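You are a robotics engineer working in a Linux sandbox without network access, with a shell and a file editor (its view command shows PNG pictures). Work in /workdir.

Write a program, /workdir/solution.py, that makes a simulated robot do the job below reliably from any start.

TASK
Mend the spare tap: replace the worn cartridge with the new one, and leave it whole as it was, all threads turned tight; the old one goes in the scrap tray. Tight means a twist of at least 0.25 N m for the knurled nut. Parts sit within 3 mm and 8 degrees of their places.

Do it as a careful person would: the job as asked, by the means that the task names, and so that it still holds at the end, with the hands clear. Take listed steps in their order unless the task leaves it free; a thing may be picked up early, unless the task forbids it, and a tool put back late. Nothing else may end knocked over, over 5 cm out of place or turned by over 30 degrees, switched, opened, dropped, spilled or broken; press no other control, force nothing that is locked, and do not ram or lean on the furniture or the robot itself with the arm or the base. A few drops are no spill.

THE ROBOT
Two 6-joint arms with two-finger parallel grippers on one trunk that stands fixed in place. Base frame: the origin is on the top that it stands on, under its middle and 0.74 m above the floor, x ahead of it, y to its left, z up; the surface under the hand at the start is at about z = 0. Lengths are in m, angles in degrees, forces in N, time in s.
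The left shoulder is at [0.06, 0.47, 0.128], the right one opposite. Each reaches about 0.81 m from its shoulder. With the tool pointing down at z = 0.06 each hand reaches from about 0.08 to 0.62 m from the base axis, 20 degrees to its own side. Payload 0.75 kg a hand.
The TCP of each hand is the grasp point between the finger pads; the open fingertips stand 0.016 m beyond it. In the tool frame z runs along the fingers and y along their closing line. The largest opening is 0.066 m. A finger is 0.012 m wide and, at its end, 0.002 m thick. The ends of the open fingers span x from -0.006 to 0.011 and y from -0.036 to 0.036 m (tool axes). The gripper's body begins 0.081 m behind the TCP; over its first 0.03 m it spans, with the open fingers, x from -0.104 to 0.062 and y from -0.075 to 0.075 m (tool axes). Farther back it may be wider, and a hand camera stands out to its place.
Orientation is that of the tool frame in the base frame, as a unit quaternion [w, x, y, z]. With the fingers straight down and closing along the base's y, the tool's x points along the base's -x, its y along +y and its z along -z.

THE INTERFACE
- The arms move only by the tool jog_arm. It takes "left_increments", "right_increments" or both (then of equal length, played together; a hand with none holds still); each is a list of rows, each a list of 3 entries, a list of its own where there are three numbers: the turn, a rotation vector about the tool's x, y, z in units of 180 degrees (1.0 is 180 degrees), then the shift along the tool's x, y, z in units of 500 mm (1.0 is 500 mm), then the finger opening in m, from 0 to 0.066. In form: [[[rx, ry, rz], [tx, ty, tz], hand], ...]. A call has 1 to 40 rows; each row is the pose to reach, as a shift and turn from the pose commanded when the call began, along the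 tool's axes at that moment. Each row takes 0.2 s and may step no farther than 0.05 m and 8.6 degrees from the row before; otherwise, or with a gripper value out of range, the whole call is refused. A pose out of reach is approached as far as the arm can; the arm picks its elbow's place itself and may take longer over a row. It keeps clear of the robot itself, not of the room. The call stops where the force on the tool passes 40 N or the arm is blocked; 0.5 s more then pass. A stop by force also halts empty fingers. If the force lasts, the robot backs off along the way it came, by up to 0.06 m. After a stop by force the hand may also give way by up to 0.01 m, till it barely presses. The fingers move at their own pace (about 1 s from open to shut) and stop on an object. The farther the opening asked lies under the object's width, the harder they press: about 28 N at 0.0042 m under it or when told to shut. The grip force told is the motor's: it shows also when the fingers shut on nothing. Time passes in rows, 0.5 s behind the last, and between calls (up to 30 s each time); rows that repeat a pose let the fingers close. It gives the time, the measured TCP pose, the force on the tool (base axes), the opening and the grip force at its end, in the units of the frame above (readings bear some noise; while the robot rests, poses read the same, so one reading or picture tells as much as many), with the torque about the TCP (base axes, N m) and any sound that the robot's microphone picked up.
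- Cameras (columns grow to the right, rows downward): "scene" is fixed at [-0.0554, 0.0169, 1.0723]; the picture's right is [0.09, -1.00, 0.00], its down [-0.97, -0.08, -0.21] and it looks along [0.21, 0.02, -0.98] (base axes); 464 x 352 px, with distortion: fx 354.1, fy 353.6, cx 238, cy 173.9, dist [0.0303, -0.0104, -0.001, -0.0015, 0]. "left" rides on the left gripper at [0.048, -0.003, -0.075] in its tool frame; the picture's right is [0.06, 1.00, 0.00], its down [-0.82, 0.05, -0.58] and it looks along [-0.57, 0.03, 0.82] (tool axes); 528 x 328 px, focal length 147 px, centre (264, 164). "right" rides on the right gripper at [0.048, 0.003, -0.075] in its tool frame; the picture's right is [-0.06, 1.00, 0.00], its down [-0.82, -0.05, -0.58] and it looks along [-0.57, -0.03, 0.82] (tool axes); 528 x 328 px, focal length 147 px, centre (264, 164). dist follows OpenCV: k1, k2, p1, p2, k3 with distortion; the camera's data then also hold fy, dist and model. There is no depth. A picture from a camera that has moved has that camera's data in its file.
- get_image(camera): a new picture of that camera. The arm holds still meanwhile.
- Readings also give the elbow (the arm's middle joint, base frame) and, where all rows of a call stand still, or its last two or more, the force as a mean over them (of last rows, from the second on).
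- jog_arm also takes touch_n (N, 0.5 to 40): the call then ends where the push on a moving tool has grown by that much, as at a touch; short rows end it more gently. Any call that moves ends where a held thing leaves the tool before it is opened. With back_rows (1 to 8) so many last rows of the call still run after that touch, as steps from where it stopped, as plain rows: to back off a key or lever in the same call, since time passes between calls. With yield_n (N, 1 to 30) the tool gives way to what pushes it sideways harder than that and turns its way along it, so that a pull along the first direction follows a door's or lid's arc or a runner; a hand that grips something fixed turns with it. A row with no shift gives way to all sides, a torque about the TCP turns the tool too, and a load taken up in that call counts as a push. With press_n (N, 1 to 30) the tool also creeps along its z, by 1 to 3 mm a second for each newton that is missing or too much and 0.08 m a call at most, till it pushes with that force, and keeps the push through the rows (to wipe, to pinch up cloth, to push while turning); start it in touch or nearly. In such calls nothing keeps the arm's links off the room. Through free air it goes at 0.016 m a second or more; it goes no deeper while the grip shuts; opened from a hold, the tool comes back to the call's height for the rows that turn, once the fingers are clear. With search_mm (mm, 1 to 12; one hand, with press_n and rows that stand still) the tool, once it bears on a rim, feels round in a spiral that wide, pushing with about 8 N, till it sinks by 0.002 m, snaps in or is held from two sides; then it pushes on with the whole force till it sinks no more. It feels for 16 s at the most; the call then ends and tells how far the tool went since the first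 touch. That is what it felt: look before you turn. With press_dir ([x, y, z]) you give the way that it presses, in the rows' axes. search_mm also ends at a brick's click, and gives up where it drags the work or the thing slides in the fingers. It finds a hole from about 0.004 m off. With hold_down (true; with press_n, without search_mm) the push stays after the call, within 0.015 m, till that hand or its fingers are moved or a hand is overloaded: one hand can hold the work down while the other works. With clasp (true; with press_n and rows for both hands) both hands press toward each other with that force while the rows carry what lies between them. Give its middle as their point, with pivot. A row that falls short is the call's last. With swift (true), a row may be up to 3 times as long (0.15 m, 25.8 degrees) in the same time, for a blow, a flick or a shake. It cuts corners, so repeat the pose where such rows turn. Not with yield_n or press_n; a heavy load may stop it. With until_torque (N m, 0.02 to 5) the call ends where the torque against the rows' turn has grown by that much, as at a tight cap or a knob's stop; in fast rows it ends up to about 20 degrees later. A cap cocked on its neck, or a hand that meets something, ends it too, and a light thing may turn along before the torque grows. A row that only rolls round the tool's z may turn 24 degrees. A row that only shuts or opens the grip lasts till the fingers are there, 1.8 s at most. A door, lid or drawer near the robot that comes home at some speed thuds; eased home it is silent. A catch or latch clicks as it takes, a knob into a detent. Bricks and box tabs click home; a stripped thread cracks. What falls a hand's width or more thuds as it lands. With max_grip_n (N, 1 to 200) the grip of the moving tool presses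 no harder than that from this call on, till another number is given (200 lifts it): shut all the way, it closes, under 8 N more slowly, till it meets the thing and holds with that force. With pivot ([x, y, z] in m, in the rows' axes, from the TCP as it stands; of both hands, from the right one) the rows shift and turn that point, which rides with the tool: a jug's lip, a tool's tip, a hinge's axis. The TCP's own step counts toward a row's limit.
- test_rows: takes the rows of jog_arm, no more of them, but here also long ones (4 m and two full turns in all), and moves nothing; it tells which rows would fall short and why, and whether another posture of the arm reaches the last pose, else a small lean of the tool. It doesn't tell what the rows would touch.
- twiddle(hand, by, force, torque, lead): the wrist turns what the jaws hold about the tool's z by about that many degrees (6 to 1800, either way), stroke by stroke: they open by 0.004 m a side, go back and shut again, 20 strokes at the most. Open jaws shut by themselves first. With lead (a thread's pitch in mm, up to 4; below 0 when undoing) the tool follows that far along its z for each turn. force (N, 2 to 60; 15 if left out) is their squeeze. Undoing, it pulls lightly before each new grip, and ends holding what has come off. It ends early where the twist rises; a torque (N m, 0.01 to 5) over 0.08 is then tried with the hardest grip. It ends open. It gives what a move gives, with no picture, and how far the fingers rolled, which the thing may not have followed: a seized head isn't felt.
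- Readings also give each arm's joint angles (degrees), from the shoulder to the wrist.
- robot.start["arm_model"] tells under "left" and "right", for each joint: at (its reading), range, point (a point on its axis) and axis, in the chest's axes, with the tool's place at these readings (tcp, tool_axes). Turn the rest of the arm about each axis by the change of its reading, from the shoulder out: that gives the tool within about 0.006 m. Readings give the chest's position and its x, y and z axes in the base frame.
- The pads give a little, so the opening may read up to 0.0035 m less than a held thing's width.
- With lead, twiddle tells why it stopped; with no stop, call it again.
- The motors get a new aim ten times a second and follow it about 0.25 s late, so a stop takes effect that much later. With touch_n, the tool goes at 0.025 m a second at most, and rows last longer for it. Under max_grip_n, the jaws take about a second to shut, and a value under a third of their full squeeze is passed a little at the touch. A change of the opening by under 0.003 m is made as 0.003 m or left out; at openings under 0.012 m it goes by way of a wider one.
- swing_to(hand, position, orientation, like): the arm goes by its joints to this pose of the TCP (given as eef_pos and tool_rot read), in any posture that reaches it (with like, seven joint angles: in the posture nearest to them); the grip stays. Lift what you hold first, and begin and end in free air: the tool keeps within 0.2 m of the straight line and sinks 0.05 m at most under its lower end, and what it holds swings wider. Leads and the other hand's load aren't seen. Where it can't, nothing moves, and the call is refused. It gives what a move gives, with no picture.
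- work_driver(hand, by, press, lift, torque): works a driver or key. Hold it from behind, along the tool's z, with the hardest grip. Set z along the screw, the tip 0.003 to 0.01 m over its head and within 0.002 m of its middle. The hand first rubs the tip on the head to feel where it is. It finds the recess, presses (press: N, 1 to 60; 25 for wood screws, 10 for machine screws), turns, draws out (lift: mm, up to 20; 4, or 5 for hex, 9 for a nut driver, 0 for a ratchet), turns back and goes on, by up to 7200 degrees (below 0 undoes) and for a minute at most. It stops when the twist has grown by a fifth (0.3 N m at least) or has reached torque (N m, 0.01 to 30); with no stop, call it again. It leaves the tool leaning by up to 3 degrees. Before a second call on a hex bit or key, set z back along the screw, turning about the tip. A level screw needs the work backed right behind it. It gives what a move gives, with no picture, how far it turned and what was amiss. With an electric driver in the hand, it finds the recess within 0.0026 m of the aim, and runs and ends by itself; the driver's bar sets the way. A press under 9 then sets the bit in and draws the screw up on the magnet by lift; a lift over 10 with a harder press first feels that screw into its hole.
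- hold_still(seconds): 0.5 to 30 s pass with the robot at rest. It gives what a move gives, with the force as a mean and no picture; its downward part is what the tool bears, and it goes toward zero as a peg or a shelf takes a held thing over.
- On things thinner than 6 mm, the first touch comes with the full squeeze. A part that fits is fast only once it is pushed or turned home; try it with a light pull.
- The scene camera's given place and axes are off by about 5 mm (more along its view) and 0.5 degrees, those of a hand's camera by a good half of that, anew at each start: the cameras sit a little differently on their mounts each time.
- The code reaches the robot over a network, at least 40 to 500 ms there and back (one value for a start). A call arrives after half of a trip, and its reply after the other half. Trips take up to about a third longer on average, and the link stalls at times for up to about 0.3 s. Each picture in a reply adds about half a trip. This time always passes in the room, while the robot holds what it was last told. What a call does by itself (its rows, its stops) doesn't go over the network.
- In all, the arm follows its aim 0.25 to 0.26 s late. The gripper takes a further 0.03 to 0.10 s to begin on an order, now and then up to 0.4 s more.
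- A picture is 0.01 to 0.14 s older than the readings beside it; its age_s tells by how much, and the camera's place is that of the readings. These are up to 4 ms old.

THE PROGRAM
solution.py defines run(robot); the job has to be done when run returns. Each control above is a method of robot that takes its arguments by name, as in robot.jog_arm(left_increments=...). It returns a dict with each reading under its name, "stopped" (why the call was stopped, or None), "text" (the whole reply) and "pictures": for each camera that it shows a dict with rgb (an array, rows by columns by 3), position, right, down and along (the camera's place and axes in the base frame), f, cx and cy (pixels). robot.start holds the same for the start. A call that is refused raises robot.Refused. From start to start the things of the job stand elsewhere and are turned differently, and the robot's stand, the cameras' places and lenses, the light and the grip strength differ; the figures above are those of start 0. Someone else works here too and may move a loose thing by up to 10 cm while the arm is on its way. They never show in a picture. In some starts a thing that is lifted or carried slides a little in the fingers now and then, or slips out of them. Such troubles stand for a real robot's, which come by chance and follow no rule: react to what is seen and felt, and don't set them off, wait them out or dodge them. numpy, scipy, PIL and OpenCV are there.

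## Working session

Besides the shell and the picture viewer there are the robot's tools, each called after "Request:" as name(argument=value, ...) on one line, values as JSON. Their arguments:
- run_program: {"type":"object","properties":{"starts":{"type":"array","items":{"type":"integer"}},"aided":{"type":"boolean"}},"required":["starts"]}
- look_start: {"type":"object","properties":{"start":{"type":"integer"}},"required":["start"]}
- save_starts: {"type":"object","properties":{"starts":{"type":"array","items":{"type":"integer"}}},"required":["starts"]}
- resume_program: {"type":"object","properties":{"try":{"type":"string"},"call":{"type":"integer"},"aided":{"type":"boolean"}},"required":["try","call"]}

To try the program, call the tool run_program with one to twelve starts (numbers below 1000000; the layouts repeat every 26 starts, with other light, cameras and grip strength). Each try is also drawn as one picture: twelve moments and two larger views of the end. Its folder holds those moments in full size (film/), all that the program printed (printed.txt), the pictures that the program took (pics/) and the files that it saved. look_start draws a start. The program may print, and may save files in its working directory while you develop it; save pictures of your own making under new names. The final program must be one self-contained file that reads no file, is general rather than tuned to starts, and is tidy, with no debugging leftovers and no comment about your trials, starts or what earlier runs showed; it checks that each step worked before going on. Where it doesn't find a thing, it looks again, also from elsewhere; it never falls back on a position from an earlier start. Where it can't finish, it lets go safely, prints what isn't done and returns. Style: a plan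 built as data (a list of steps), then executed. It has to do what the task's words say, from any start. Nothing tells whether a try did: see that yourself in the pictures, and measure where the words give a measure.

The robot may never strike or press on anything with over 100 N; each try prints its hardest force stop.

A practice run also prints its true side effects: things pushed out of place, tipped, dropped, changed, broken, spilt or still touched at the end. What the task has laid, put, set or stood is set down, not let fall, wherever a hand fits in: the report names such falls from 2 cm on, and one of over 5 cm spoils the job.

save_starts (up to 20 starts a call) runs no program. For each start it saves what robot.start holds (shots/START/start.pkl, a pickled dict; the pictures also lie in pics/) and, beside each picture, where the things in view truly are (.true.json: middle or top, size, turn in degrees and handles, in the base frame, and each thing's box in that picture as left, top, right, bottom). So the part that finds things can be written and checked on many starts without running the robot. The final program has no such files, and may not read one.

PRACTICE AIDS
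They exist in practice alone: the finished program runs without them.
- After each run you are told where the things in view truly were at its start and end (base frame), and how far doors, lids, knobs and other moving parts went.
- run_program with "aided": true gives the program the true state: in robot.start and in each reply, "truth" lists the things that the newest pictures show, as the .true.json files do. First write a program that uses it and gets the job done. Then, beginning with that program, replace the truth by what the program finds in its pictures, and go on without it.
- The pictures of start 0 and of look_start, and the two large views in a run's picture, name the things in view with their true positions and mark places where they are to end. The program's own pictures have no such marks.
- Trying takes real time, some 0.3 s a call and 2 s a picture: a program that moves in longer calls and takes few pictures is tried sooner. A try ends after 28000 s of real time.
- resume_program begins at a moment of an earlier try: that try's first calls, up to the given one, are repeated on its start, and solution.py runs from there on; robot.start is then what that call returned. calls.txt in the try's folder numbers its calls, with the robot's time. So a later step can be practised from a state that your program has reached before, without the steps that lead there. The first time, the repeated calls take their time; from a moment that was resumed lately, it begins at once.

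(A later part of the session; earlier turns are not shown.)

```bash
cd /workdir; ls; wc -l src/*.py dev/*; cat build.sh; cat dev/hook.py
```

```text
__pycache__
build.sh
dev
ed.py
ev
lg
pics
runs
shots
solution.py
src
src_v020
src_v030
src_v033
src_v034
start0
tmp
   107 src/a_head.py
   156 src/b_models.py
   346 src/c_vision.py
   228 src/d_arm.py
    84 src/e_grasps.py
   685 src/f_job.py
    66 dev/arm.py
    13 dev/e1.py
    23 dev/e10.py
    33 dev/e11.py
    42 dev/e12.py
    17 dev/e13.py
    20 dev/e2.py
    19 dev/e3.py
    17 dev/e4.py
    19 dev/e5.py
    16 dev/e6.py
    35 dev/e7.py
     6 dev/e8.py
    26 dev/e9.py
    60 dev/fit0.py
    93 dev/hook.py
    26 dev/kin.py
    46 dev/lib0.py
     1 dev/model0.py
     8 dev/s1.py
    18 dev/s2.py
    26 dev/viz.py
    12 dev/x1.py
    53 dev/x_drop.py
  2301 total
#!/bin/bash
# build.sh [state file] [until] [extra file] [first step for a v file]
cd /workdir
cat src/*.py dev/hook.py > solution.py
if [ -n "$1" ] && [ "$1" != - ]; then python3 -c "
import sys,zlib,base64,pickle
d=pickle.load(open('$1','rb'))
if isinstance(d,dict): d=(int('$1'.split('/v')[-1][:-4]),${4:-99},d['state'])
print('RESUME = %r' % base64.b64encode(zlib.compress(pickle.dumps(d))).decode()); print('call', d[0], file=sys.stderr)" >> solution.py; fi
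[ -n "$2" ] && echo "UNTIL = $2" >> solution.py
[ -n "$3" ] && [ "$3" != - ] && cat $3 >> solution.py
python3 -m py_compile solution.py


import pickle, time, base64, zlib, traceback, random
np.set_printoptions(precision=1, suppress=True, linewidth=220, floatmode='fixed')
LOGF = open('log.txt', 'w')
_print = print
def log(*a): _print(*a, file=LOGF, flush=True)
def print(*a): log('!!', *a); _print('#%d' % JOB[0].left.robot.n, *a)
CALLS = []
class Spy:
    def __init__(s, robot, n=0): s.r = robot; s.n = n; s.start = robot.start; s.Refused = robot.Refused; s.pic = None; s.truth = None; s.clock = 0
    def __getattr__(s, name):
        def call(**kw):
            s.n += 1; r = getattr(s.r, name)(**kw); s.kw = {k: v for k, v in kw.items() if 'increments' not in k}
            if name == 'get_image': s.pic = r['pictures'][kw['camera']]; s.truth = r.get('truth')
            if name in ('jog_arm', 'hold_still'): CALLS.append((s.n, {k: v[-1] if 'increments' in k else v for k, v in kw.items()}, {k: v for k, v in r.items() if k not in ('pictures', 'truth')}))
            if name == 'test_rows': log('  #%d test' % s.n, r['text'][:200])
            s.clock = r.get('clock', s.clock)
            return r
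        return call
def brief(a, tag=''):
    L = a.reply; h = a.side; P = a.pose
    extra = [l for l in L['text'].split('\n') if not l.startswith(('left_', 'right_', 'chest', 'clock', 'right joints', 'left joints', 'stops so far'))]
    log('  #%d %.0fs %s%s' % (a.robot.n, L['clock'], h[0], tag), P[:3, 3] * 1000, 'yaw %.1f' % yaw_of(P @ inverse(pointing_down())), 'lean', lean_of(P @ turn([180, 0, 0]))[:2], 'F', L[h + '_force'], 'Tz', L[h + '_ft_torque'][2], 'w %.1f' % (L[h + '_width'] * 1000), 'g', L[h + '_grip_force'], a.robot.kw or '', extra or '')
_note = Arm.note
def note(a, r):
    _note(a, r)
    if hasattr(a, 'mount'): brief(a)
Arm.note = note
_look = Arm.look
JOB = [None]
NAMED = dict(PARTS, loose=LOOSE_NUT)
def pname(p): return 'loose' if p is LOOSE_NUT else p.name
def state(job):
    d = {k: v for k, v in job.__dict__.items() if k not in ('refusal', 'left', 'right', 'main', 'table', 'mounted', 'eye')}
    d['main'] = job.main.side; d['eye'] = job.eye and job.eye.side; d['mounted'] = [pname(p) for p in job.mounted]; d['table'] = {k: np.packbits(v) for k, v in job.table.__dict__.items()}
    for h in ('left', 'right'): d[h] = {k: (pname(v) if k == 'part' and v else v) for k, v in getattr(job, h).__dict__.items() if k not in ('robot', 'reply')}
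    return d
def restore(robot, d):
    job = Job.__new__(Job); job.__dict__.update(d); job.refusal = robot.Refused
    for h in ('left', 'right'):
        a = Arm.__new__(Arm); a.level = None; a.__dict__.update(d[h]); a.robot = robot; a.part = NAMED.get(a.part); setattr(job, h, a)
    job.main = getattr(job, d['main']); job.eye = d['eye'] and getattr(job, d['eye']); job.mounted = [NAMED[n] for n in d['mounted']]; job.table = Table()
    for k, v in d['table'].items(): setattr(job.table, k, np.unpackbits(v)[:TABLE[..., 0].size].reshape(TABLE.shape[:2]).astype(bool))
    return job
LAST = {}
def look(a):
    v = _look(a); s = a.robot; LAST['arm'] = a
    pickle.dump(dict(pic=s.pic, truth=s.truth, side=a.side, pose=a.pose, mount=a.mount, width=a.width, state=state(JOB[0]) if JOB[0] else None), open('v%03d.pkl' % s.n, 'wb'))
    log('  #%d look' % s.n, '; '.join('%s %s y%s t%s' % (t['name'].split()[-1] if 'cartridge' not in t['name'] else t['name'].split()[0], [round(x * 1000) for x in t['centre']], t.get('yaw'), t.get('tilt')) for t in s.truth or [] if 'centre' in t and t['name'].split()[-1] not in ('leaflet', 'napkin', 'basket') and t['name'] != 'parts tray'))
    return v
Arm.look = look
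def logged(name):
    f = globals()[name]
    def g(*a, **k):
        r = f(*a, **k); P = r.pose
        log('     %s %.2f' % (name, r.support), P[:3, 3] * 1000, 'yaw %.1f' % yaw_of(P), 'lean', lean_of(P)[:2], *(['top', carried(P, UP * .15) * 1000, 'armlean', turn_of(pose(LAST['arm'].lean))[:2]] if name == 'fit_tap' else []))
        FITS.append((LAST['arm'].robot.n, name, P, r.support, [x.name for x in a if isinstance(x, Part)])); pickle.dump(FITS, open('fits.pkl', 'wb'))
        return r
    globals()[name] = g
FITS = []
for _n in [n for n in globals() if n.startswith(('fit_', 'rib_')) and n != 'fit_near']: logged(_n)
def traced(name):
    f = getattr(Job, name)
    def g(job, *a, **k):
        log('   > %s' % name, *[x.name if isinstance(x, Part) else x.side for x in a if isinstance(x, (Part, Arm))])
        r = f(job, *a, **k)
        if name in ('has_washer', 'seat', 'fetch', 'tighten', 'is_scrapped'): log('   < %s' % name, r)
        if name == 'grasps': log('   < grasps', r[:4])
        if name == 'has_washer': log('     tint %.3f' % np.median(a[0].tints(carried(a[1], circle(.0135, WASHER.height)))[:, 0]))
        return r
    setattr(Job, name, g)
for _n in 'see_tap has_washer find_on_tap find_loose take pull release set_down park grasps pick fetch aim seat check_top tighten is_scrapped'.split(): traced(_n)
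RESUME = None; UNTIL = 99; EXTRA = None
def run(robot):
    first = 0
    if RESUME:
        n, first, d = pickle.loads(zlib.decompress(base64.b64decode(RESUME))); robot = Spy(robot, n); job = restore(robot, d)
    else:
        robot = Spy(robot); job = Job(robot)
    JOB[0] = job
    try:
        for number, step in list(enumerate(PLAN))[first:UNTIL]:
            log('== step %d at call %d: %s' % (number, robot.n, step.words)); pickle.dump((robot.n, number, state(job)), open('s%02d.pkl' % number, 'wb'))
            if not job.attempt(step):
                print('GAVE UP'); break
        pickle.dump((robot.n, min(UNTIL, len(PLAN)), state(job)), open('s%02d.pkl' % min(UNTIL, len(PLAN)), 'wb'))
        if EXTRA: EXTRA(job)
        elif UNTIL == 99: job.stand_back()
    except Exception:
        log(traceback.format_exc()); _print(traceback.format_exc()[-900:])
    pickle.dump((CALLS, robot.start.get('arm_model')), open('calls.pkl', 'wb'))
    _print('END', robot.n, 'clock %.0f' % robot.clock)
```

```bash
cd /workdir; cat src/a_head.py src/b_models.py
```

```text
"""Mends the spare tap: takes it apart, scraps the worn cartridge, fits the new one, rebuilds it.

Lengths are in m and angles in degrees. Poses are 4 x 4 matrices in the base frame. Each thing
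is located by fitting a model of its edges to a picture from the hand that works on it.
"""
import copy
import math
from collections import namedtuple

import cv2
import numpy as np
from scipy.spatial.transform import Rotation


class Trouble(Exception):
    """A step did not work."""


class Slip(Trouble):
    """A part has left the fingers, at about this place."""

    def __init__(self, part, place):
        super().__init__(f'the {part.name} has left the fingers')
        self.part, self.place = part, place


# ---------------------------------------------------------------- poses

UP = np.array([0., 0., 1.])


def unit(vector):
    return vector / max(np.linalg.norm(vector), 1e-9)


def pose(rotation=None, position=(0, 0, 0)):
    matrix = np.eye(4)
    matrix[:3, :3] = np.eye(3) if rotation is None else rotation
    matrix[:3, 3] = position
    return matrix


def shift(x=0., y=0., z=0.):
    return pose(None, (x, y, z))


def turn(vector, about=(0, 0, 0)):
    """The turn by a rotation vector (degrees) about a point."""
    rotation = Rotation.from_rotvec(np.radians(vector)).as_matrix()
    return pose(rotation, np.asarray(about) - rotation @ about)


def inverse(matrix):
    return pose(matrix[:3, :3].T, -matrix[:3, :3].T @ matrix[:3, 3])


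def carried(matrix, points):
    return np.asarray(points) @ matrix[:3, :3].T + matrix[:3, 3]


def turn_of(matrix):
    return np.degrees(Rotation.from_matrix(matrix[:3, :3]).as_rotvec())


def between(first, last, share):
    way, roll = (last - first)[:3, 3], turn_of(last @ inverse(first))
    return shift(*way * share) @ turn(roll * share, first[:3, 3]) @ first


def yaw_of(matrix):
    return math.degrees(math.atan2(matrix[1, 0] - matrix[0, 1], matrix[0, 0] + matrix[1, 1]))


def tilt_of(matrix):
    return math.degrees(math.atan2(math.hypot(*matrix[:2, 2]), matrix[2, 2]))


def lean_of(matrix):
    """The rotation vector that would stand a pose upright."""
    return unit(np.cross(matrix[:3, 2], UP)) * tilt_of(matrix)


def standing(position, yaw=0.):
    return shift(*position) @ turn(UP * yaw)


def raised(place, height):
    return shift(z=height - place[2, 3]) @ place


def pointing_down(yaw=0., pitch=0.):
    """The tool's turn: fingers down, hand camera behind, fingers swung ahead by pitch."""
    return turn(UP * yaw) @ turn([0, 180 - pitch, 0])


def apart(first, second):
    """The level distance of two poses."""
    return np.linalg.norm((first - second)[:2, 3])


def heading(vector):
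    return math.degrees(math.atan2(vector[1], vector[0]))


def wrapped(angle):
    return (angle + 180) % 360 - 180

# ---------------------------------------------------------------- models
# A thing's frame lies under its axis, at its foot; spout, lever and rib point along -x.
# A contrast weighs the picture's planes, inside less outside; its last entry tells if the sign counts.
# An edge without a line is its solid's outline. Its sight bounds the sine of the elevation it is seen from.

ANY, BLUE, GREY, PAPER = (3, 3, 3, 5, 0), (5, 0, 0, 0, 1), (3, 0, 0, -4, 1), (4, 0, 0, 2, 1)
RED, GOLD, DARK = (0, 5, -3, 0, 1), (0, 0, 5, 0, 1), (0, 0, 0, -5, 1)
ABOVE, BELOW, BENEATH, BESIDE = (.15, 1), (-1, -.15), (-1, -.9), (-.6, .6)

Edge = namedtuple('Edge', 'contrast line sight', defaults=(None, (-1, 1)))
Solid = namedtuple('Solid', 'name corners edges', defaults=((),))
Grip = namedtuple('Grip', 'height width')
Part = namedtuple('Part', 'name solids rests seat height grip waist entry slack keyed', defaults=(False,))


def circle(radius, height):
    angles = np.linspace(0, 2 * np.pi, 49)
    return np.column_stack([radius * np.cos(angles), radius * np.sin(angles), np.full(49, height)])


def rim(contrast, radius, height, sight=ABOVE):
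    return Edge(contrast, circle(radius, height), sight)


def cylinder(radius, foot, top):
    return np.vstack([circle(radius, foot), circle(radius, top)])


def box(xs, ys, zs):
    return np.array([[x, y, z] for x in xs for y in ys for z in zs], float)


def corners_of(solids):
    return np.vstack([solid.corners for solid in solids])


def placed(place, solids):
    return [Solid(name, carried(place, corners),
                  [edge if edge.line is None else edge._replace(line=carried(place, edge.line)) for edge in edges])
            for name, corners, edges in solids]


def only(solids, *names):
    """The solids of other names keep no edges: they merely hide what lies behind them."""
    return [solid if solid.name in names else Solid(solid.name, solid.corners) for solid in solids]


PAD = np.array([.0025, 0, .009])  # the point of the tool that is to lie on a gripped part's axis
TIPS = .017


def fingers(opening):
    """The two fingers, in the tool frame."""
    edge = np.array([[.015, .0177, -.02], [.0076, .0021, .016], [.0076, .0003, .016],
                     [-.002, .0003, .016], [-.0162, .004, -.025]]) + [0, opening / 2, 0]
    root = box((-.023, .02), (opening / 2 + .008, opening / 2 + .03), (-.045,))
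    return [Solid('finger', np.vstack([edge, root]) * [1, side, 1], [Edge(GREY, edge * [1, side, 1])])
            for side in (-1, 1)]


def blades(opening):
    """Points that outline the fingers, in the tool frame."""
    levels = (.016, .004, .002), (-.002, .009, .01), (-.02, .016, .018), (-.045, .021, .03)
    return np.vstack([box(np.linspace(-half, half, 3) + .002, np.outer([-1, 1], np.add(opening / 2, [0, flare])).flat, [z])
                      for z, half, flare in levels])


# Points that outline the gripper's rail, its camera and bracket, and the wrist.
HAND = np.vstack([box(np.linspace(-.04, .045, 7), np.linspace(-.075, .075, 11), (-.08, -.11)),
                  box(np.linspace(-.104, .064, 12), np.linspace(-.03, .03, 5), (-.08, -.11)),
                  cylinder(.05, -.15, -.19)[::2]])


def cartridge(foot=0., tint=ANY):
    """As much of a cartridge as stands above foot."""
    pieces = [(.034, 'cartridge', cylinder(.015, foot, .034), tint),
              (.034, 'rib', box((-.017, -.015), (-.002, .002), (max(foot, .012), .034)), RED),
              (.054, 'cartridge', cylinder(.0095, max(foot, .034), .054), ANY),
              (.074, 'cartridge', box((-.0047, .0047), (-.0047, .0047), (max(foot, .054), .074)), ANY)]
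    return [Solid(name, corners, [Edge(contrast)]) for top, name, corners, contrast in pieces if top > foot]


STANDING, LYING, PROPPED, INVERTED = (turn((0, tilt, 0)) for tilt in (0, 90, 135, 180))
SIDEWAYS = [turn((0, -8, 0)) @ turn((tilt, 0, 0)) for tilt in (90, -90)]
SOCKET = box((-.0047, .0047), (-.0047, .0047), [0])[[0, 1, 3, 2, 0]]

# rests: how it can lie on the table; seat: the height of its foot on the tap; grip: the height over its foot at which
# the fingers take it for the tap, and its width there; waist: the same for standing it up again;
# entry: how far over its seat it meets the narrowest fit; slack: how far over it it counts as home.
WORN = Part('worn cartridge', cartridge(), [STANDING, LYING], .107, .074, Grip(.046, .018), Grip(.047, .018), .026, .007)
NEW = WORN._replace(name='new cartridge', solids=cartridge(0, BLUE), grip=Grip(.065, .009), keyed=True)
WASHER = Part('thrust washer', [Solid('washer', cylinder(.0165, 0, .004), [Edge(ANY), rim(ANY, .0105, .004)])],
              [STANDING], .141, .004, Grip(.0035, .032), Grip(.002, .032), .02, .005)
NUT = Part('knurled nut',
           [Solid('nut', cylinder(.0227, 0, .025), [Edge(GOLD), rim(ANY, .0105, .025), rim(ANY, .0198, 0, BELOW),
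                                                    rim(ANY, .0105, .023, BENEATH)])],
           [STANDING, LYING, INVERTED], .123, .025, Grip(.01, .046), Grip(.0125, .046), .022, .003)
LOOSE_NUT = NUT._replace(seat=.1285, entry=.0165)
RING = Part('limiter ring', [Solid('ring', cylinder(.0144, 0, .008), [Edge(RED), rim(ANY, .0102, .008)])],
            [STANDING], .148, .008, Grip(.008, .028), Grip(.004, .028), .013, .004)
DOME = Part('dome cover',
            [Solid('dome', np.vstack([cylinder(.026, 0, .042), circle(.0213, .047)]),
                   [Edge(ANY), rim(ANY, .026, .042), rim(ANY, .0213, .047), rim(ANY, .011, .047),
                    rim(ANY, .026, 0, BELOW), rim(ANY, .0238, 0, BELOW), rim(ANY, .011, .045, BENEATH)])],
            [STANDING, LYING, PROPPED, INVERTED], .115, .047, Grip(.021, .053), Grip(.023, .053), .033, .006)
HANDLE = Part('mixer handle',
              [Solid('handle', cylinder(.019, 0, .022),
                     [Edge(ANY, None, BESIDE), rim(ANY, .019, 0, BELOW), Edge(DARK, SOCKET, BELOW)]),
               Solid('handle', box((-.08, -.018), (-.008, .008), (.017, .0205)), [Edge(ANY)]),
               Solid('handle', cylinder(.019, .018, .024), [rim(ANY, .0187, .0222), rim(ANY, .0174, .024)])],
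              [STANDING, INVERTED, *SIDEWAYS], .166, .024, Grip(.0095, .038), Grip(.006, .038), .0155, .003, True)
STACK = [WASHER, NUT, RING, DOME, HANDLE]
PARTS = {part.name: part for part in [WORN, NEW] + STACK}
DROOP = turn([0, -3, 0])
PITCH = .0015

BODY = [Solid('plate', box((-.06, .06), (-.075, .075), (0, .0195)), [Edge(BLUE)]),
        Solid('body', cylinder(.0312, .0195, .024), [Edge(ANY)]),
        Solid('spout', box((-.119, -.02), (-.013, .013), (.06, .09))),
        Solid('body', cylinder(.026, .09, .115), [rim(ANY, .026, .115)])]
NECK = Solid('body', cylinder(.0195, .115, .133), [Edge(GOLD), rim(ANY, .0163, .133)])

# The leaflet's frame lies in the middle of its foot line; its sloping card is made up of strips.
LEAFLET = [Solid('leaflet', carried(turn((0, -55, 0)), box((x, x + .018), (-.21, .21), [0]))) for x in np.arange(0, .32, .018)]
CARD = np.array([[.09, -.21, .13], [0, -.21, .003], [0, .21, .003], [.09, .21, .13]])
LEAFLET[-1] = LEAFLET[-1]._replace(edges=[Edge(PAPER, CARD)])
TRUNK = [Solid('trunk', cylinder(.045, 0, .07)), Solid('trunk', cylinder(.025, .07, .3))]


def middle_of(part, place):
    return carried(place, UP * part.height / 2)


def laid(part, turned, spot):
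    """The part turned so, with its middle over a spot and its lowest point as high as that spot."""
    x, y, _ = middle_of(part, turned)
    return shift(*spot - np.array([x, y, carried(turned, corners_of(part.solids))[:, 2].min()])) @ turned


def tap_model(mounted):
    """What shows of the tap with these parts on it, from the bottom up."""
    def seated(part, solids=None):
        return placed(shift(z=part.seat), solids or part.solids)

    if not mounted:
        return BODY + [NECK]
    if DOME in mounted:
        top = seated(HANDLE, placed(DROOP, HANDLE.solids)) if HANDLE in mounted else seated(NEW, cartridge(.054))
        return BODY[:3] + seated(DOME) + top
    solids = BODY + (seated(mounted[2]) if mounted[2:] else
                     [NECK._replace(edges=NECK.edges[:1])] + seated(NEW, cartridge(.026)[:2]))
    top = mounted[-1]
    if top in (WASHER, RING):
        solids = solids + seated(top)
    return solids + seated(NEW, cartridge(top.seat + top.height - NEW.seat if mounted[1:] else .034))
```

```bash
cd /workdir; cat src/c_vision.py
```

```text
# ---------------------------------------------------------------- pictures

Fit = namedtuple('Fit', 'support pose')
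CELL = .003
TABLE = np.stack(np.meshgrid(np.arange(-.03, .55, CELL), np.arange(-.6, .6, CELL), [0], indexing='ij'), -1)[:, :, 0]
MIDDLE = (TABLE[..., 0] > 0) & (TABLE[..., 0] < .4) & (abs(TABLE[..., 1]) < .45)


def ranked(fits):
    return sorted(fits, key=lambda fit: -fit.support)


def best(fits):
    return ranked(fits)[0]


def alike(difference):
    """Whether two colours differ by no more than grain and shade do."""
    return ((difference > [-.13, -.07, -.047]) & (difference < [.12, .09, .06])).all(-1)


def cells_of(points):
    return np.rint((points - TABLE[0, 0])[:, :2] / CELL).astype(np.int32)


class View:
    """A picture as planes of coolness, redness, yellowness and light, and its camera's pose."""

    def __init__(self, picture):
        red, green, blue = cv2.split(cv2.GaussianBlur(picture['rgb'].astype(np.float32), (0, 0), .6))
        self.planes = np.dstack([(blue - red) / (blue + red + 12), (red - green) / (red + green + 12),
                                 (green - blue) / (green + blue + 12), np.sqrt((red + green + blue) / 765)])
        axes = np.column_stack([picture['right'], picture['down'], picture['along']])
        self.camera = pose(Rotation.from_matrix(axes).as_matrix(), picture['position'])
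        self.focal = picture['f']
        self.middle = np.array([picture['cx'], picture['cy']]) - .5
        self.hidden = np.zeros(red.shape, np.uint8)

    def project(self, place, points):
        """Pixels and depths of points that are given in the frame place."""
        local = carried(inverse(self.camera) @ place, points)
        depth = np.maximum(local[..., 2:], .004)
        return self.focal * local[..., :2] / depth + self.middle, depth

    def sample(self, pixels):
        flat = pixels.reshape(-1, pixels.shape[-2], 2).astype(np.float32)
        values = cv2.remap(self.planes, flat[..., 0], flat[..., 1], cv2.INTER_LINEAR, borderMode=cv2.BORDER_REPLICATE)
        return values.reshape(pixels.shape[:-1] + (4,))

    def visible(self, pixels, hidden):
        height, width = hidden.shape
        shown = (pixels > 2).all(-1) & (pixels < [width - 3, height - 3]).all(-1)
        column, row = np.rint(pixels[shown]).astype(int).T
        shown[shown] = hidden[row, column] == 0
        return shown

    def hide(self, place, solids, hidden=None):
        """Leaves what lies behind these solids out of the fits to come."""
        hidden = self.hidden if hidden is None else hidden
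        for solid in solids:
            hull = cv2.convexHull(np.rint(self.project(place, solid.corners)[0]).astype(np.int32))
            cv2.fillConvexPoly(hidden, hull, 1)
            cv2.polylines(hidden, [hull], True, 1, 2)

    def edges(self, place, solids, gap=2.):
        """Points on the model's visible edges: position, pixel, outward normal, contrast and share in their edge."""
        hidden = self.hidden.copy()
        found = [(np.zeros((0, 3)), np.zeros((0, 2)), np.zeros((0, 2)), np.zeros((0, 5)), np.zeros(0))]
        eye = carried(inverse(place), self.camera[:3, 3])
        for solid in solids[::-1 if eye[2] > 0 else 1]:
            elevation = unit(eye - solid.corners.mean(0))[2]
            for contrast, line, (low, high) in solid.edges:
                if not low <= elevation <= high:
                    continue
                if line is None:
                    hull = cv2.convexHull(self.project(place, solid.corners)[0].astype(np.float32), returnPoints=False)
                    line = solid.corners[np.r_[hull[:, 0], hull[0]]]
                start, depth = self.project(place, line)
                run = np.diff(start, axis=0)
                length = np.linalg.norm(run, axis=1) + 1e-9
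                passed = np.r_[0, np.cumsum(length)]
                along = np.arange(gap / 2, min(passed[-1], 4000), gap)
                side = np.searchsorted(passed, along) - 1
                share = ((along - passed[side]) / length[side])[:, None]
                pixels = start[side] + run[side] * share
                share = share * depth[side] / (share * depth[side] + (1 - share) * depth[side + 1])
                points = line[side] * (1 - share) + line[side + 1] * share
                sense = np.sign(cv2.contourArea(start.astype(np.float32), oriented=True))
                normals = run[side][:, ::-1] * [sense, -sense] / length[side, None]
                shown = self.visible(pixels, hidden)
                count = shown.sum()
                found.append((points[shown], pixels[shown], normals[shown], np.tile(contrast, (count, 1)),
                              np.full(count, 1 / max(count, 8))))
            self.hide(place, [solid], hidden)
        return [np.concatenate(column) for column in zip(*found)]

    def strength(self, pixels, normals, contrast):
        """How much the picture looks like the wanted edge at these pixels."""
        step = (self.sample(pixels - .8 * normals) - self.sample(pixels + .8 * normals)) * contrast[..., :4]
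        return np.where(contrast[..., 4], step.sum(-1), np.linalg.norm(step, axis=-1))

    def nearest_edge(self, pixels, normals, contrast, reach):
        """The distance along each normal to the likeliest edge, and that edge's weight."""
        steps = np.arange(-reach - .5, reach + .51, .25)
        values = self.strength(pixels[:, None] + normals[:, None] * steps[:, None], normals[:, None], contrast[:, None])
        middle = values[:, 2:-2]
        peaks = (middle >= values[:, 1:-3]) & (middle > values[:, 3:-1]) & (middle > 0)
        best = np.argmax(peaks * middle * np.exp(-.5 * (steps[2:-2] / reach) ** 2), 1)
        rows = np.arange(len(best))
        before, top, behind = (values[rows, best + k] for k in (0, 2, 4))
        finer = np.clip(.25 * (before - behind) / np.minimum(before - 2 * top + behind, -1e-6), -.3, .3)
        return steps[best + 2] + finer, peaks[rows, best] * np.clip(top / .4, 0, 1) ** 2

    def slide(self, place, solids, reach):
        """Slides the model level by up to reach: its best score and pose."""
        points, _, normals, contrast, _ = self.edges(place, solids, 3.)
        if len(points) < 12:
            return Fit(0., place)
        few = slice(None, None, 1 + len(points) // 120)
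        points, normals, contrast = carried(place, points[few]), normals[few], contrast[few]
        stride = self.project(np.eye(4), points)[1].mean() / self.focal
        span = np.arange(-round(reach / stride), round(reach / stride) + 1) * stride
        moves = np.stack(np.meshgrid(span, span, [0]), -1).reshape(-1, 1, 3)
        pixels = self.project(np.eye(4), points + moves)[0]
        values = np.clip(self.strength(pixels, normals, contrast) / .6, -.3, 1)
        scores = np.where(self.visible(pixels, self.hidden), values, .2).mean(1)
        return Fit(scores.max(), shift(*moves[np.argmax(scores), 0]) @ place)

    def fit(self, place, solids, spread, pivot, expected=None, reaches=(3, 2, 1.5, 1.5), evenly=False):
        """Fits a pose to the edges; spread is how far it may shift and turn (about pivot) from expected.

        Its support is the share of the model's edges that shows: by their lengths, or evenly.
        """
        def moved(change):
            return shift(*change[:3]) @ turn(change[3:], pivot) @ expected

        expected = place if expected is None else expected
        spread = np.asarray(spread, float)
        offset = place @ inverse(expected)
        change = np.r_[carried(offset, pivot) - pivot, turn_of(offset)]
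        for reach in reaches:
            points, pixels, normals, contrast, shares = self.edges(moved(change), solids)
            if len(points) < 12:
                return Fit(0., expected)
            misses, weights = self.nearest_edge(pixels, normals, contrast, reach)
            slopes = np.column_stack([((self.project(moved(change + nudge), points)[0] - pixels) * normals).sum(1)
                                      for nudge in np.diag(spread) / 1000]) * 1000
            step = np.zeros(6)
            for softness in (1., .6, .4, .3, .3):
                trust = weights / (1 + ((misses - slopes @ step) / (reach * softness)) ** 2)
                step = np.linalg.solve(slopes.T @ (slopes * trust[:, None]) + np.eye(6),
                                       slopes.T @ (trust * misses) - change / spread)
            change = change + step * spread
        agreeing = np.sqrt(weights) * (abs(misses - slopes @ step) < .8)
        return Fit(np.average(agreeing, weights=shares if evenly else None), moved(change))

    def tints(self, points):
        """The colours that show at those of the points which are in sight."""
        pixels = self.project(np.eye(4), points)[0]
        return self.sample(pixels)[self.visible(pixels, self.hidden), :3]

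    def from_above(self, height):
        """The picture laid on a level plane over the table, each plane less the wood's; and where it shows."""
        pixels, depth = self.project(shift(z=height), TABLE)
        shown = self.visible(pixels, self.hidden) & (depth[..., 0] > .02)
        planes = self.sample(pixels)
        warm = shown & (planes[..., 0] < -.1) & (planes[..., 1] < .25)
        if not warm.any():
            raise Trouble('the table does not show')
        return planes - np.median(planes[warm], 0), shown

    def wood(self):
        """The cells of the table that show bare."""
        planes, shown = self.from_above(0)
        coolness, _, _, light = np.moveaxis(self.sample(self.project(np.eye(4), TABLE)[0]), -1, 0)
        sunlit = (light > .9) & (coolness < -.04)
        return shown & (alike(cv2.GaussianBlur(planes, (0, 0), 1.5)[..., :3]) | sunlit)

    def patch(self, tint, size, height, yaws):
        """The rectangle on the table that stands out most by its tint: its score and pose."""
        planes, shown = self.from_above(height)
        colour = np.clip(planes @ tint[:4] + tint[4], 0, 1) * shown
        fits = []
        for yaw in yaws:
            means = []
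            for kernel in footprint(size, yaw), footprint(np.add(size, .04), yaw) - footprint(size, yaw):
                seen = cv2.filter2D(shown.astype(float), -1, kernel, borderType=cv2.BORDER_CONSTANT)
                means.append(cv2.filter2D(colour, -1, kernel, borderType=cv2.BORDER_CONSTANT)
                             / np.maximum(seen, .9 * kernel.sum()))
            scores = (means[0] - means[1]) * MIDDLE
            fits.append(Fit(scores.max(), standing(TABLE[np.unravel_index(np.argmax(scores), scores.shape)], yaw)))
        return best(fits)


def shadow(points):
    """The cells of the table under these points and between them."""
    return cv2.fillConvexPoly(np.zeros(TABLE.shape[:2], np.uint8), cv2.convexHull(cells_of(points)[:, ::-1].copy()), 1)


def grown(heights, margin):
    size = 2 * round(abs(margin) / CELL) + 1
    return (cv2.dilate if margin > 0 else cv2.erode)(heights, cv2.getStructuringElement(cv2.MORPH_ELLIPSE, (size, size)))


class Relief:
    """How high things stand on the table. What is neither known nor bare is taken to be no higher than a basket."""
    MARGINS = .015, .006, 0, -.009

    def __init__(self, things, bare):
        known = np.zeros(bare.shape, np.float32)
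        known[:, [0, -1]] = known[-1] = 1
        for place, solids in things:
            for solid in placed(place, solids):
                known = np.maximum(known, shadow(solid.corners) * np.float32(solid.corners[:, 2].max()))
        self.room = cv2.distanceTransform((bare & (known == 0)).astype(np.uint8), cv2.DIST_L2, 5) * CELL
        feared = np.maximum(known, np.float32(.08) * ~bare)
        self.maps = [(grown(known, margin / 3) - .007, grown(feared, margin) - .003) for margin in self.MARGINS]

    def tightness(self, *outlines):
        """How many of the margins are not kept by the points of the fingers and those of the rest of the arm."""
        cells = [tuple(np.clip(cells_of(points), 0, np.subtract(TABLE.shape[:2], 1)).T) for points in outlines]
        return sum(any((heights[under] > points[:, 2]).any() for heights, under, points in zip(maps, cells, outlines))
                   for maps in self.maps)


def footprint(size, yaw=0.):
    """A turned rectangle as a mask with the table's grid."""
    span = np.arange(-44, 45) * CELL
    local = carried(turn(-UP * yaw), np.stack(np.meshgrid(span, span, [0], indexing='ij'), -1)[:, :, 0])
    return (abs(local[..., :2]) <= np.divide(size, 2)).all(-1).astype(float)


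def fit_tap(view, guess, mounted, reach, yaws=(0,), rise=.004):
    """Fits the tap: first its plate, then its top, whose offset from the plate tells its lean."""
    model = tap_model(mounted)
    plate, top = only(model, 'plate'), only(model[:3]) + model[3:]
    place = best(view.slide(guess @ turn(UP * yaw), plate, reach) for yaw in yaws).pose
    place = view.fit(place, plate, [.01, .01, rise / 4, .3, .3, 5], place[:3, 3], reaches=(4, 3, 2)).pose
    fits = []
    for start in place, shift(z=-rise) @ place, shift(z=rise) @ place:
        aside = (view.slide(start, top, min(reach, .016)).pose - start)[:3, 3]
        leaning = turn(np.degrees(np.cross(UP, aside) / .14), start[:3, 3]) @ start
        fits.append(view.fit(leaning, model, [.01, .01, rise / 4, 4, 4, 4], carried(place, UP * .14)))
    return best(fits)


def fit_leaflet(view, tap):
    """Fits the leaflet, which stands behind the tap."""
    card = LEAFLET[-1:]
    starts = [view.slide(standing(tap[:3, 3] + [x, y, 0], yaw), card, .028)
              for x in (.1, .15, .2) for y in np.arange(-.15, .16, .05) for yaw in range(-21, 22, 3)]
    return best(view.fit(place, card, [.01, .01, .002, 1, 1, 3], place[:3, 3], reaches=(4, 3, 2, 1.5))
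                for _, place in ranked(starts)[:4])


def along_sight(view, place, rise):
    """The pose that is higher by rise and shows at the same place of the picture."""
    sight = view.camera[:3, 3] - place[:3, 3]
    return shift(*sight * rise / sight[2]) @ place


def ribless(part):
    return [solid for solid in part.solids if solid.name != 'rib']


def fit_part(view, place, part, tilt=3.):
    """Fits a part that is about at place. What is hidden of it counts half against it."""
    found = view.fit(place, ribless(part), [.003, .003, .002, tilt, tilt, 5], middle_of(part, place), evenly=True)
    support = found.support * (1 + view.visible(view.project(found.pose, corners_of(part.solids))[0], view.hidden).mean()) / 2
    if part.name == NUT.name and tilt_of(found.pose) < 45:  # its top is even, its hollow side is not
        face = np.array([circle(radius, NUT.height) for radius in np.arange(.014, .0201, .001)])
        light = view.sample(view.project(found.pose, face)[0])[..., 3]
        support -= np.clip(np.median(np.ptp(light, axis=0)) / light.mean() - .06, 0, .1) * 2
    return Fit(support, found.pose)


def fit_loose(view, guess, part, reach):
    """Fits a part that rests as guessed, but may be off by reach and by some millimetres in height."""
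    starts = [view.slide(along_sight(view, guess, rise), ribless(part), reach) for rise in np.arange(-.006, .007, .003)]
    return best(fit_part(view, place, part, 1.5) for _, place in ranked(starts)[:4])


def fit_hanging(view, seat, part):
    """Fits a part that has fallen on to the tap."""
    tilts = [np.eye(4)] + [turn(carried(turn(UP * yaw), (tilt, 0, 0))) for yaw in range(0, 360, 45)
                           for tilt in ((14, 30) if part.height < .01 else (12,))]
    rises = np.arange(0, max(part.entry + .006, .175 - part.seat - part.height), .004)
    starts = [view.slide(seat @ shift(z=rise) @ tilt, ribless(part), .005) for rise in rises for tilt in tilts]
    return best(fit_part(view, place, part, 4) for _, place in ranked(starts)[:6])


def likely_poses(view, spots, part, reach):
    """The poses, the likeliest first, in which a part may have come to rest within reach of one of these spots."""
    extent = np.linalg.norm(corners_of(part.solids) - UP * part.height / 2, axis=1).max()
    turns = round(extent * view.focal / view.camera[2, 3])
    fits = []
    for rest in part.rests:
        yaws = [0] if abs(rest[2, 2]) > .99 and part is not HANDLE else np.arange(turns) * 360 / turns
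        starts = [ranked(view.slide(laid(part, turn(UP * yaw) @ rest, spot), ribless(part), reach) for yaw in yaws)
                  for spot in spots]
        for _, place in ranked(fit for turned in starts for fit in turned[:4])[:4 + len(spots) // 3]:
            fits.append(best(fit_part(view, along_sight(view, place, rise), part) for rise in (-.005, 0, .005)))
    marks = [[0, 0, 0], [0, 0, .04], [-.06 * (part is HANDLE), 0, 0]]
    distinct = []
    for fit in ranked(fits):
        if all(abs(carried(fit.pose, marks) - carried(other.pose, marks)).max() > .01 for other in distinct):
            distinct.append(fit)
    return distinct


def fit_held(view, tool, hold, part, fresh):
    """Fits the pose of a part in the fingers, which centre it along their closing line.

    A fresh hold may be off across the fingers; later the part can only have slid down or swung.
    """
    def fitted(changes, spread):
        starts = [view.slide(change @ hold, part.solids, 0) for change in changes]
        return best(view.fit(place, part.solids, spread + [4 if part.keyed else .01], PAD, reaches=(2, 1.5, 1.5))
                    for _, place in ranked(starts)[:4])

    view = copy.copy(view)
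    view.camera = inverse(tool) @ view.camera
    if fresh:
        depths = np.arange(-.006, .0061, .002) if part is NEW else [0]
        return fitted([shift(x, 0, z) for x in np.arange(-.005, .0051, .001) for z in depths],
                      [.001, .0003, .001 if part is NEW else .0002, .3, 2 if part is NEW else .3])
    firm = fitted([np.eye(4)], [.0005, .0003, .0002, .3, .3])
    overlap = TIPS - carried(hold, corners_of(part.solids))[:, 2].min()
    moved = fitted([shift(*-slid * tool[2, :3]) @ turn((0, swing, 0), PAD)
                    for slid in np.arange(0, np.clip(overlap, .001, .025), .0015) for swing in range(-16, 17, 4)],
                   [.0003, .0003, .001, .3, 1.5])
    return moved if moved.support > firm.support + .12 else firm


def rib_of(view, place):
    """How red the rib of a cartridge at place shows, and the cartridge's pose by it."""
    rib = np.array([[-.0165, y, z] for y in (-.001, .001) for z in np.arange(.016, .033, .002)])
    facing = heading((place - view.camera)[:3, 3])
    poses = [standing(place[:3, 3], facing + yaw) for yaw in range(-70, 71)]
    red = view.sample(np.array([view.project(option, rib)[0] for option in poses]))[..., 1].mean(1)
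    red = red - np.median(red)
    weights = np.clip(red - red.max() / 2, 0, None)
    return Fit(red.max(), poses[round(np.average(np.arange(len(poses)), weights=weights + 1e-9))])
```

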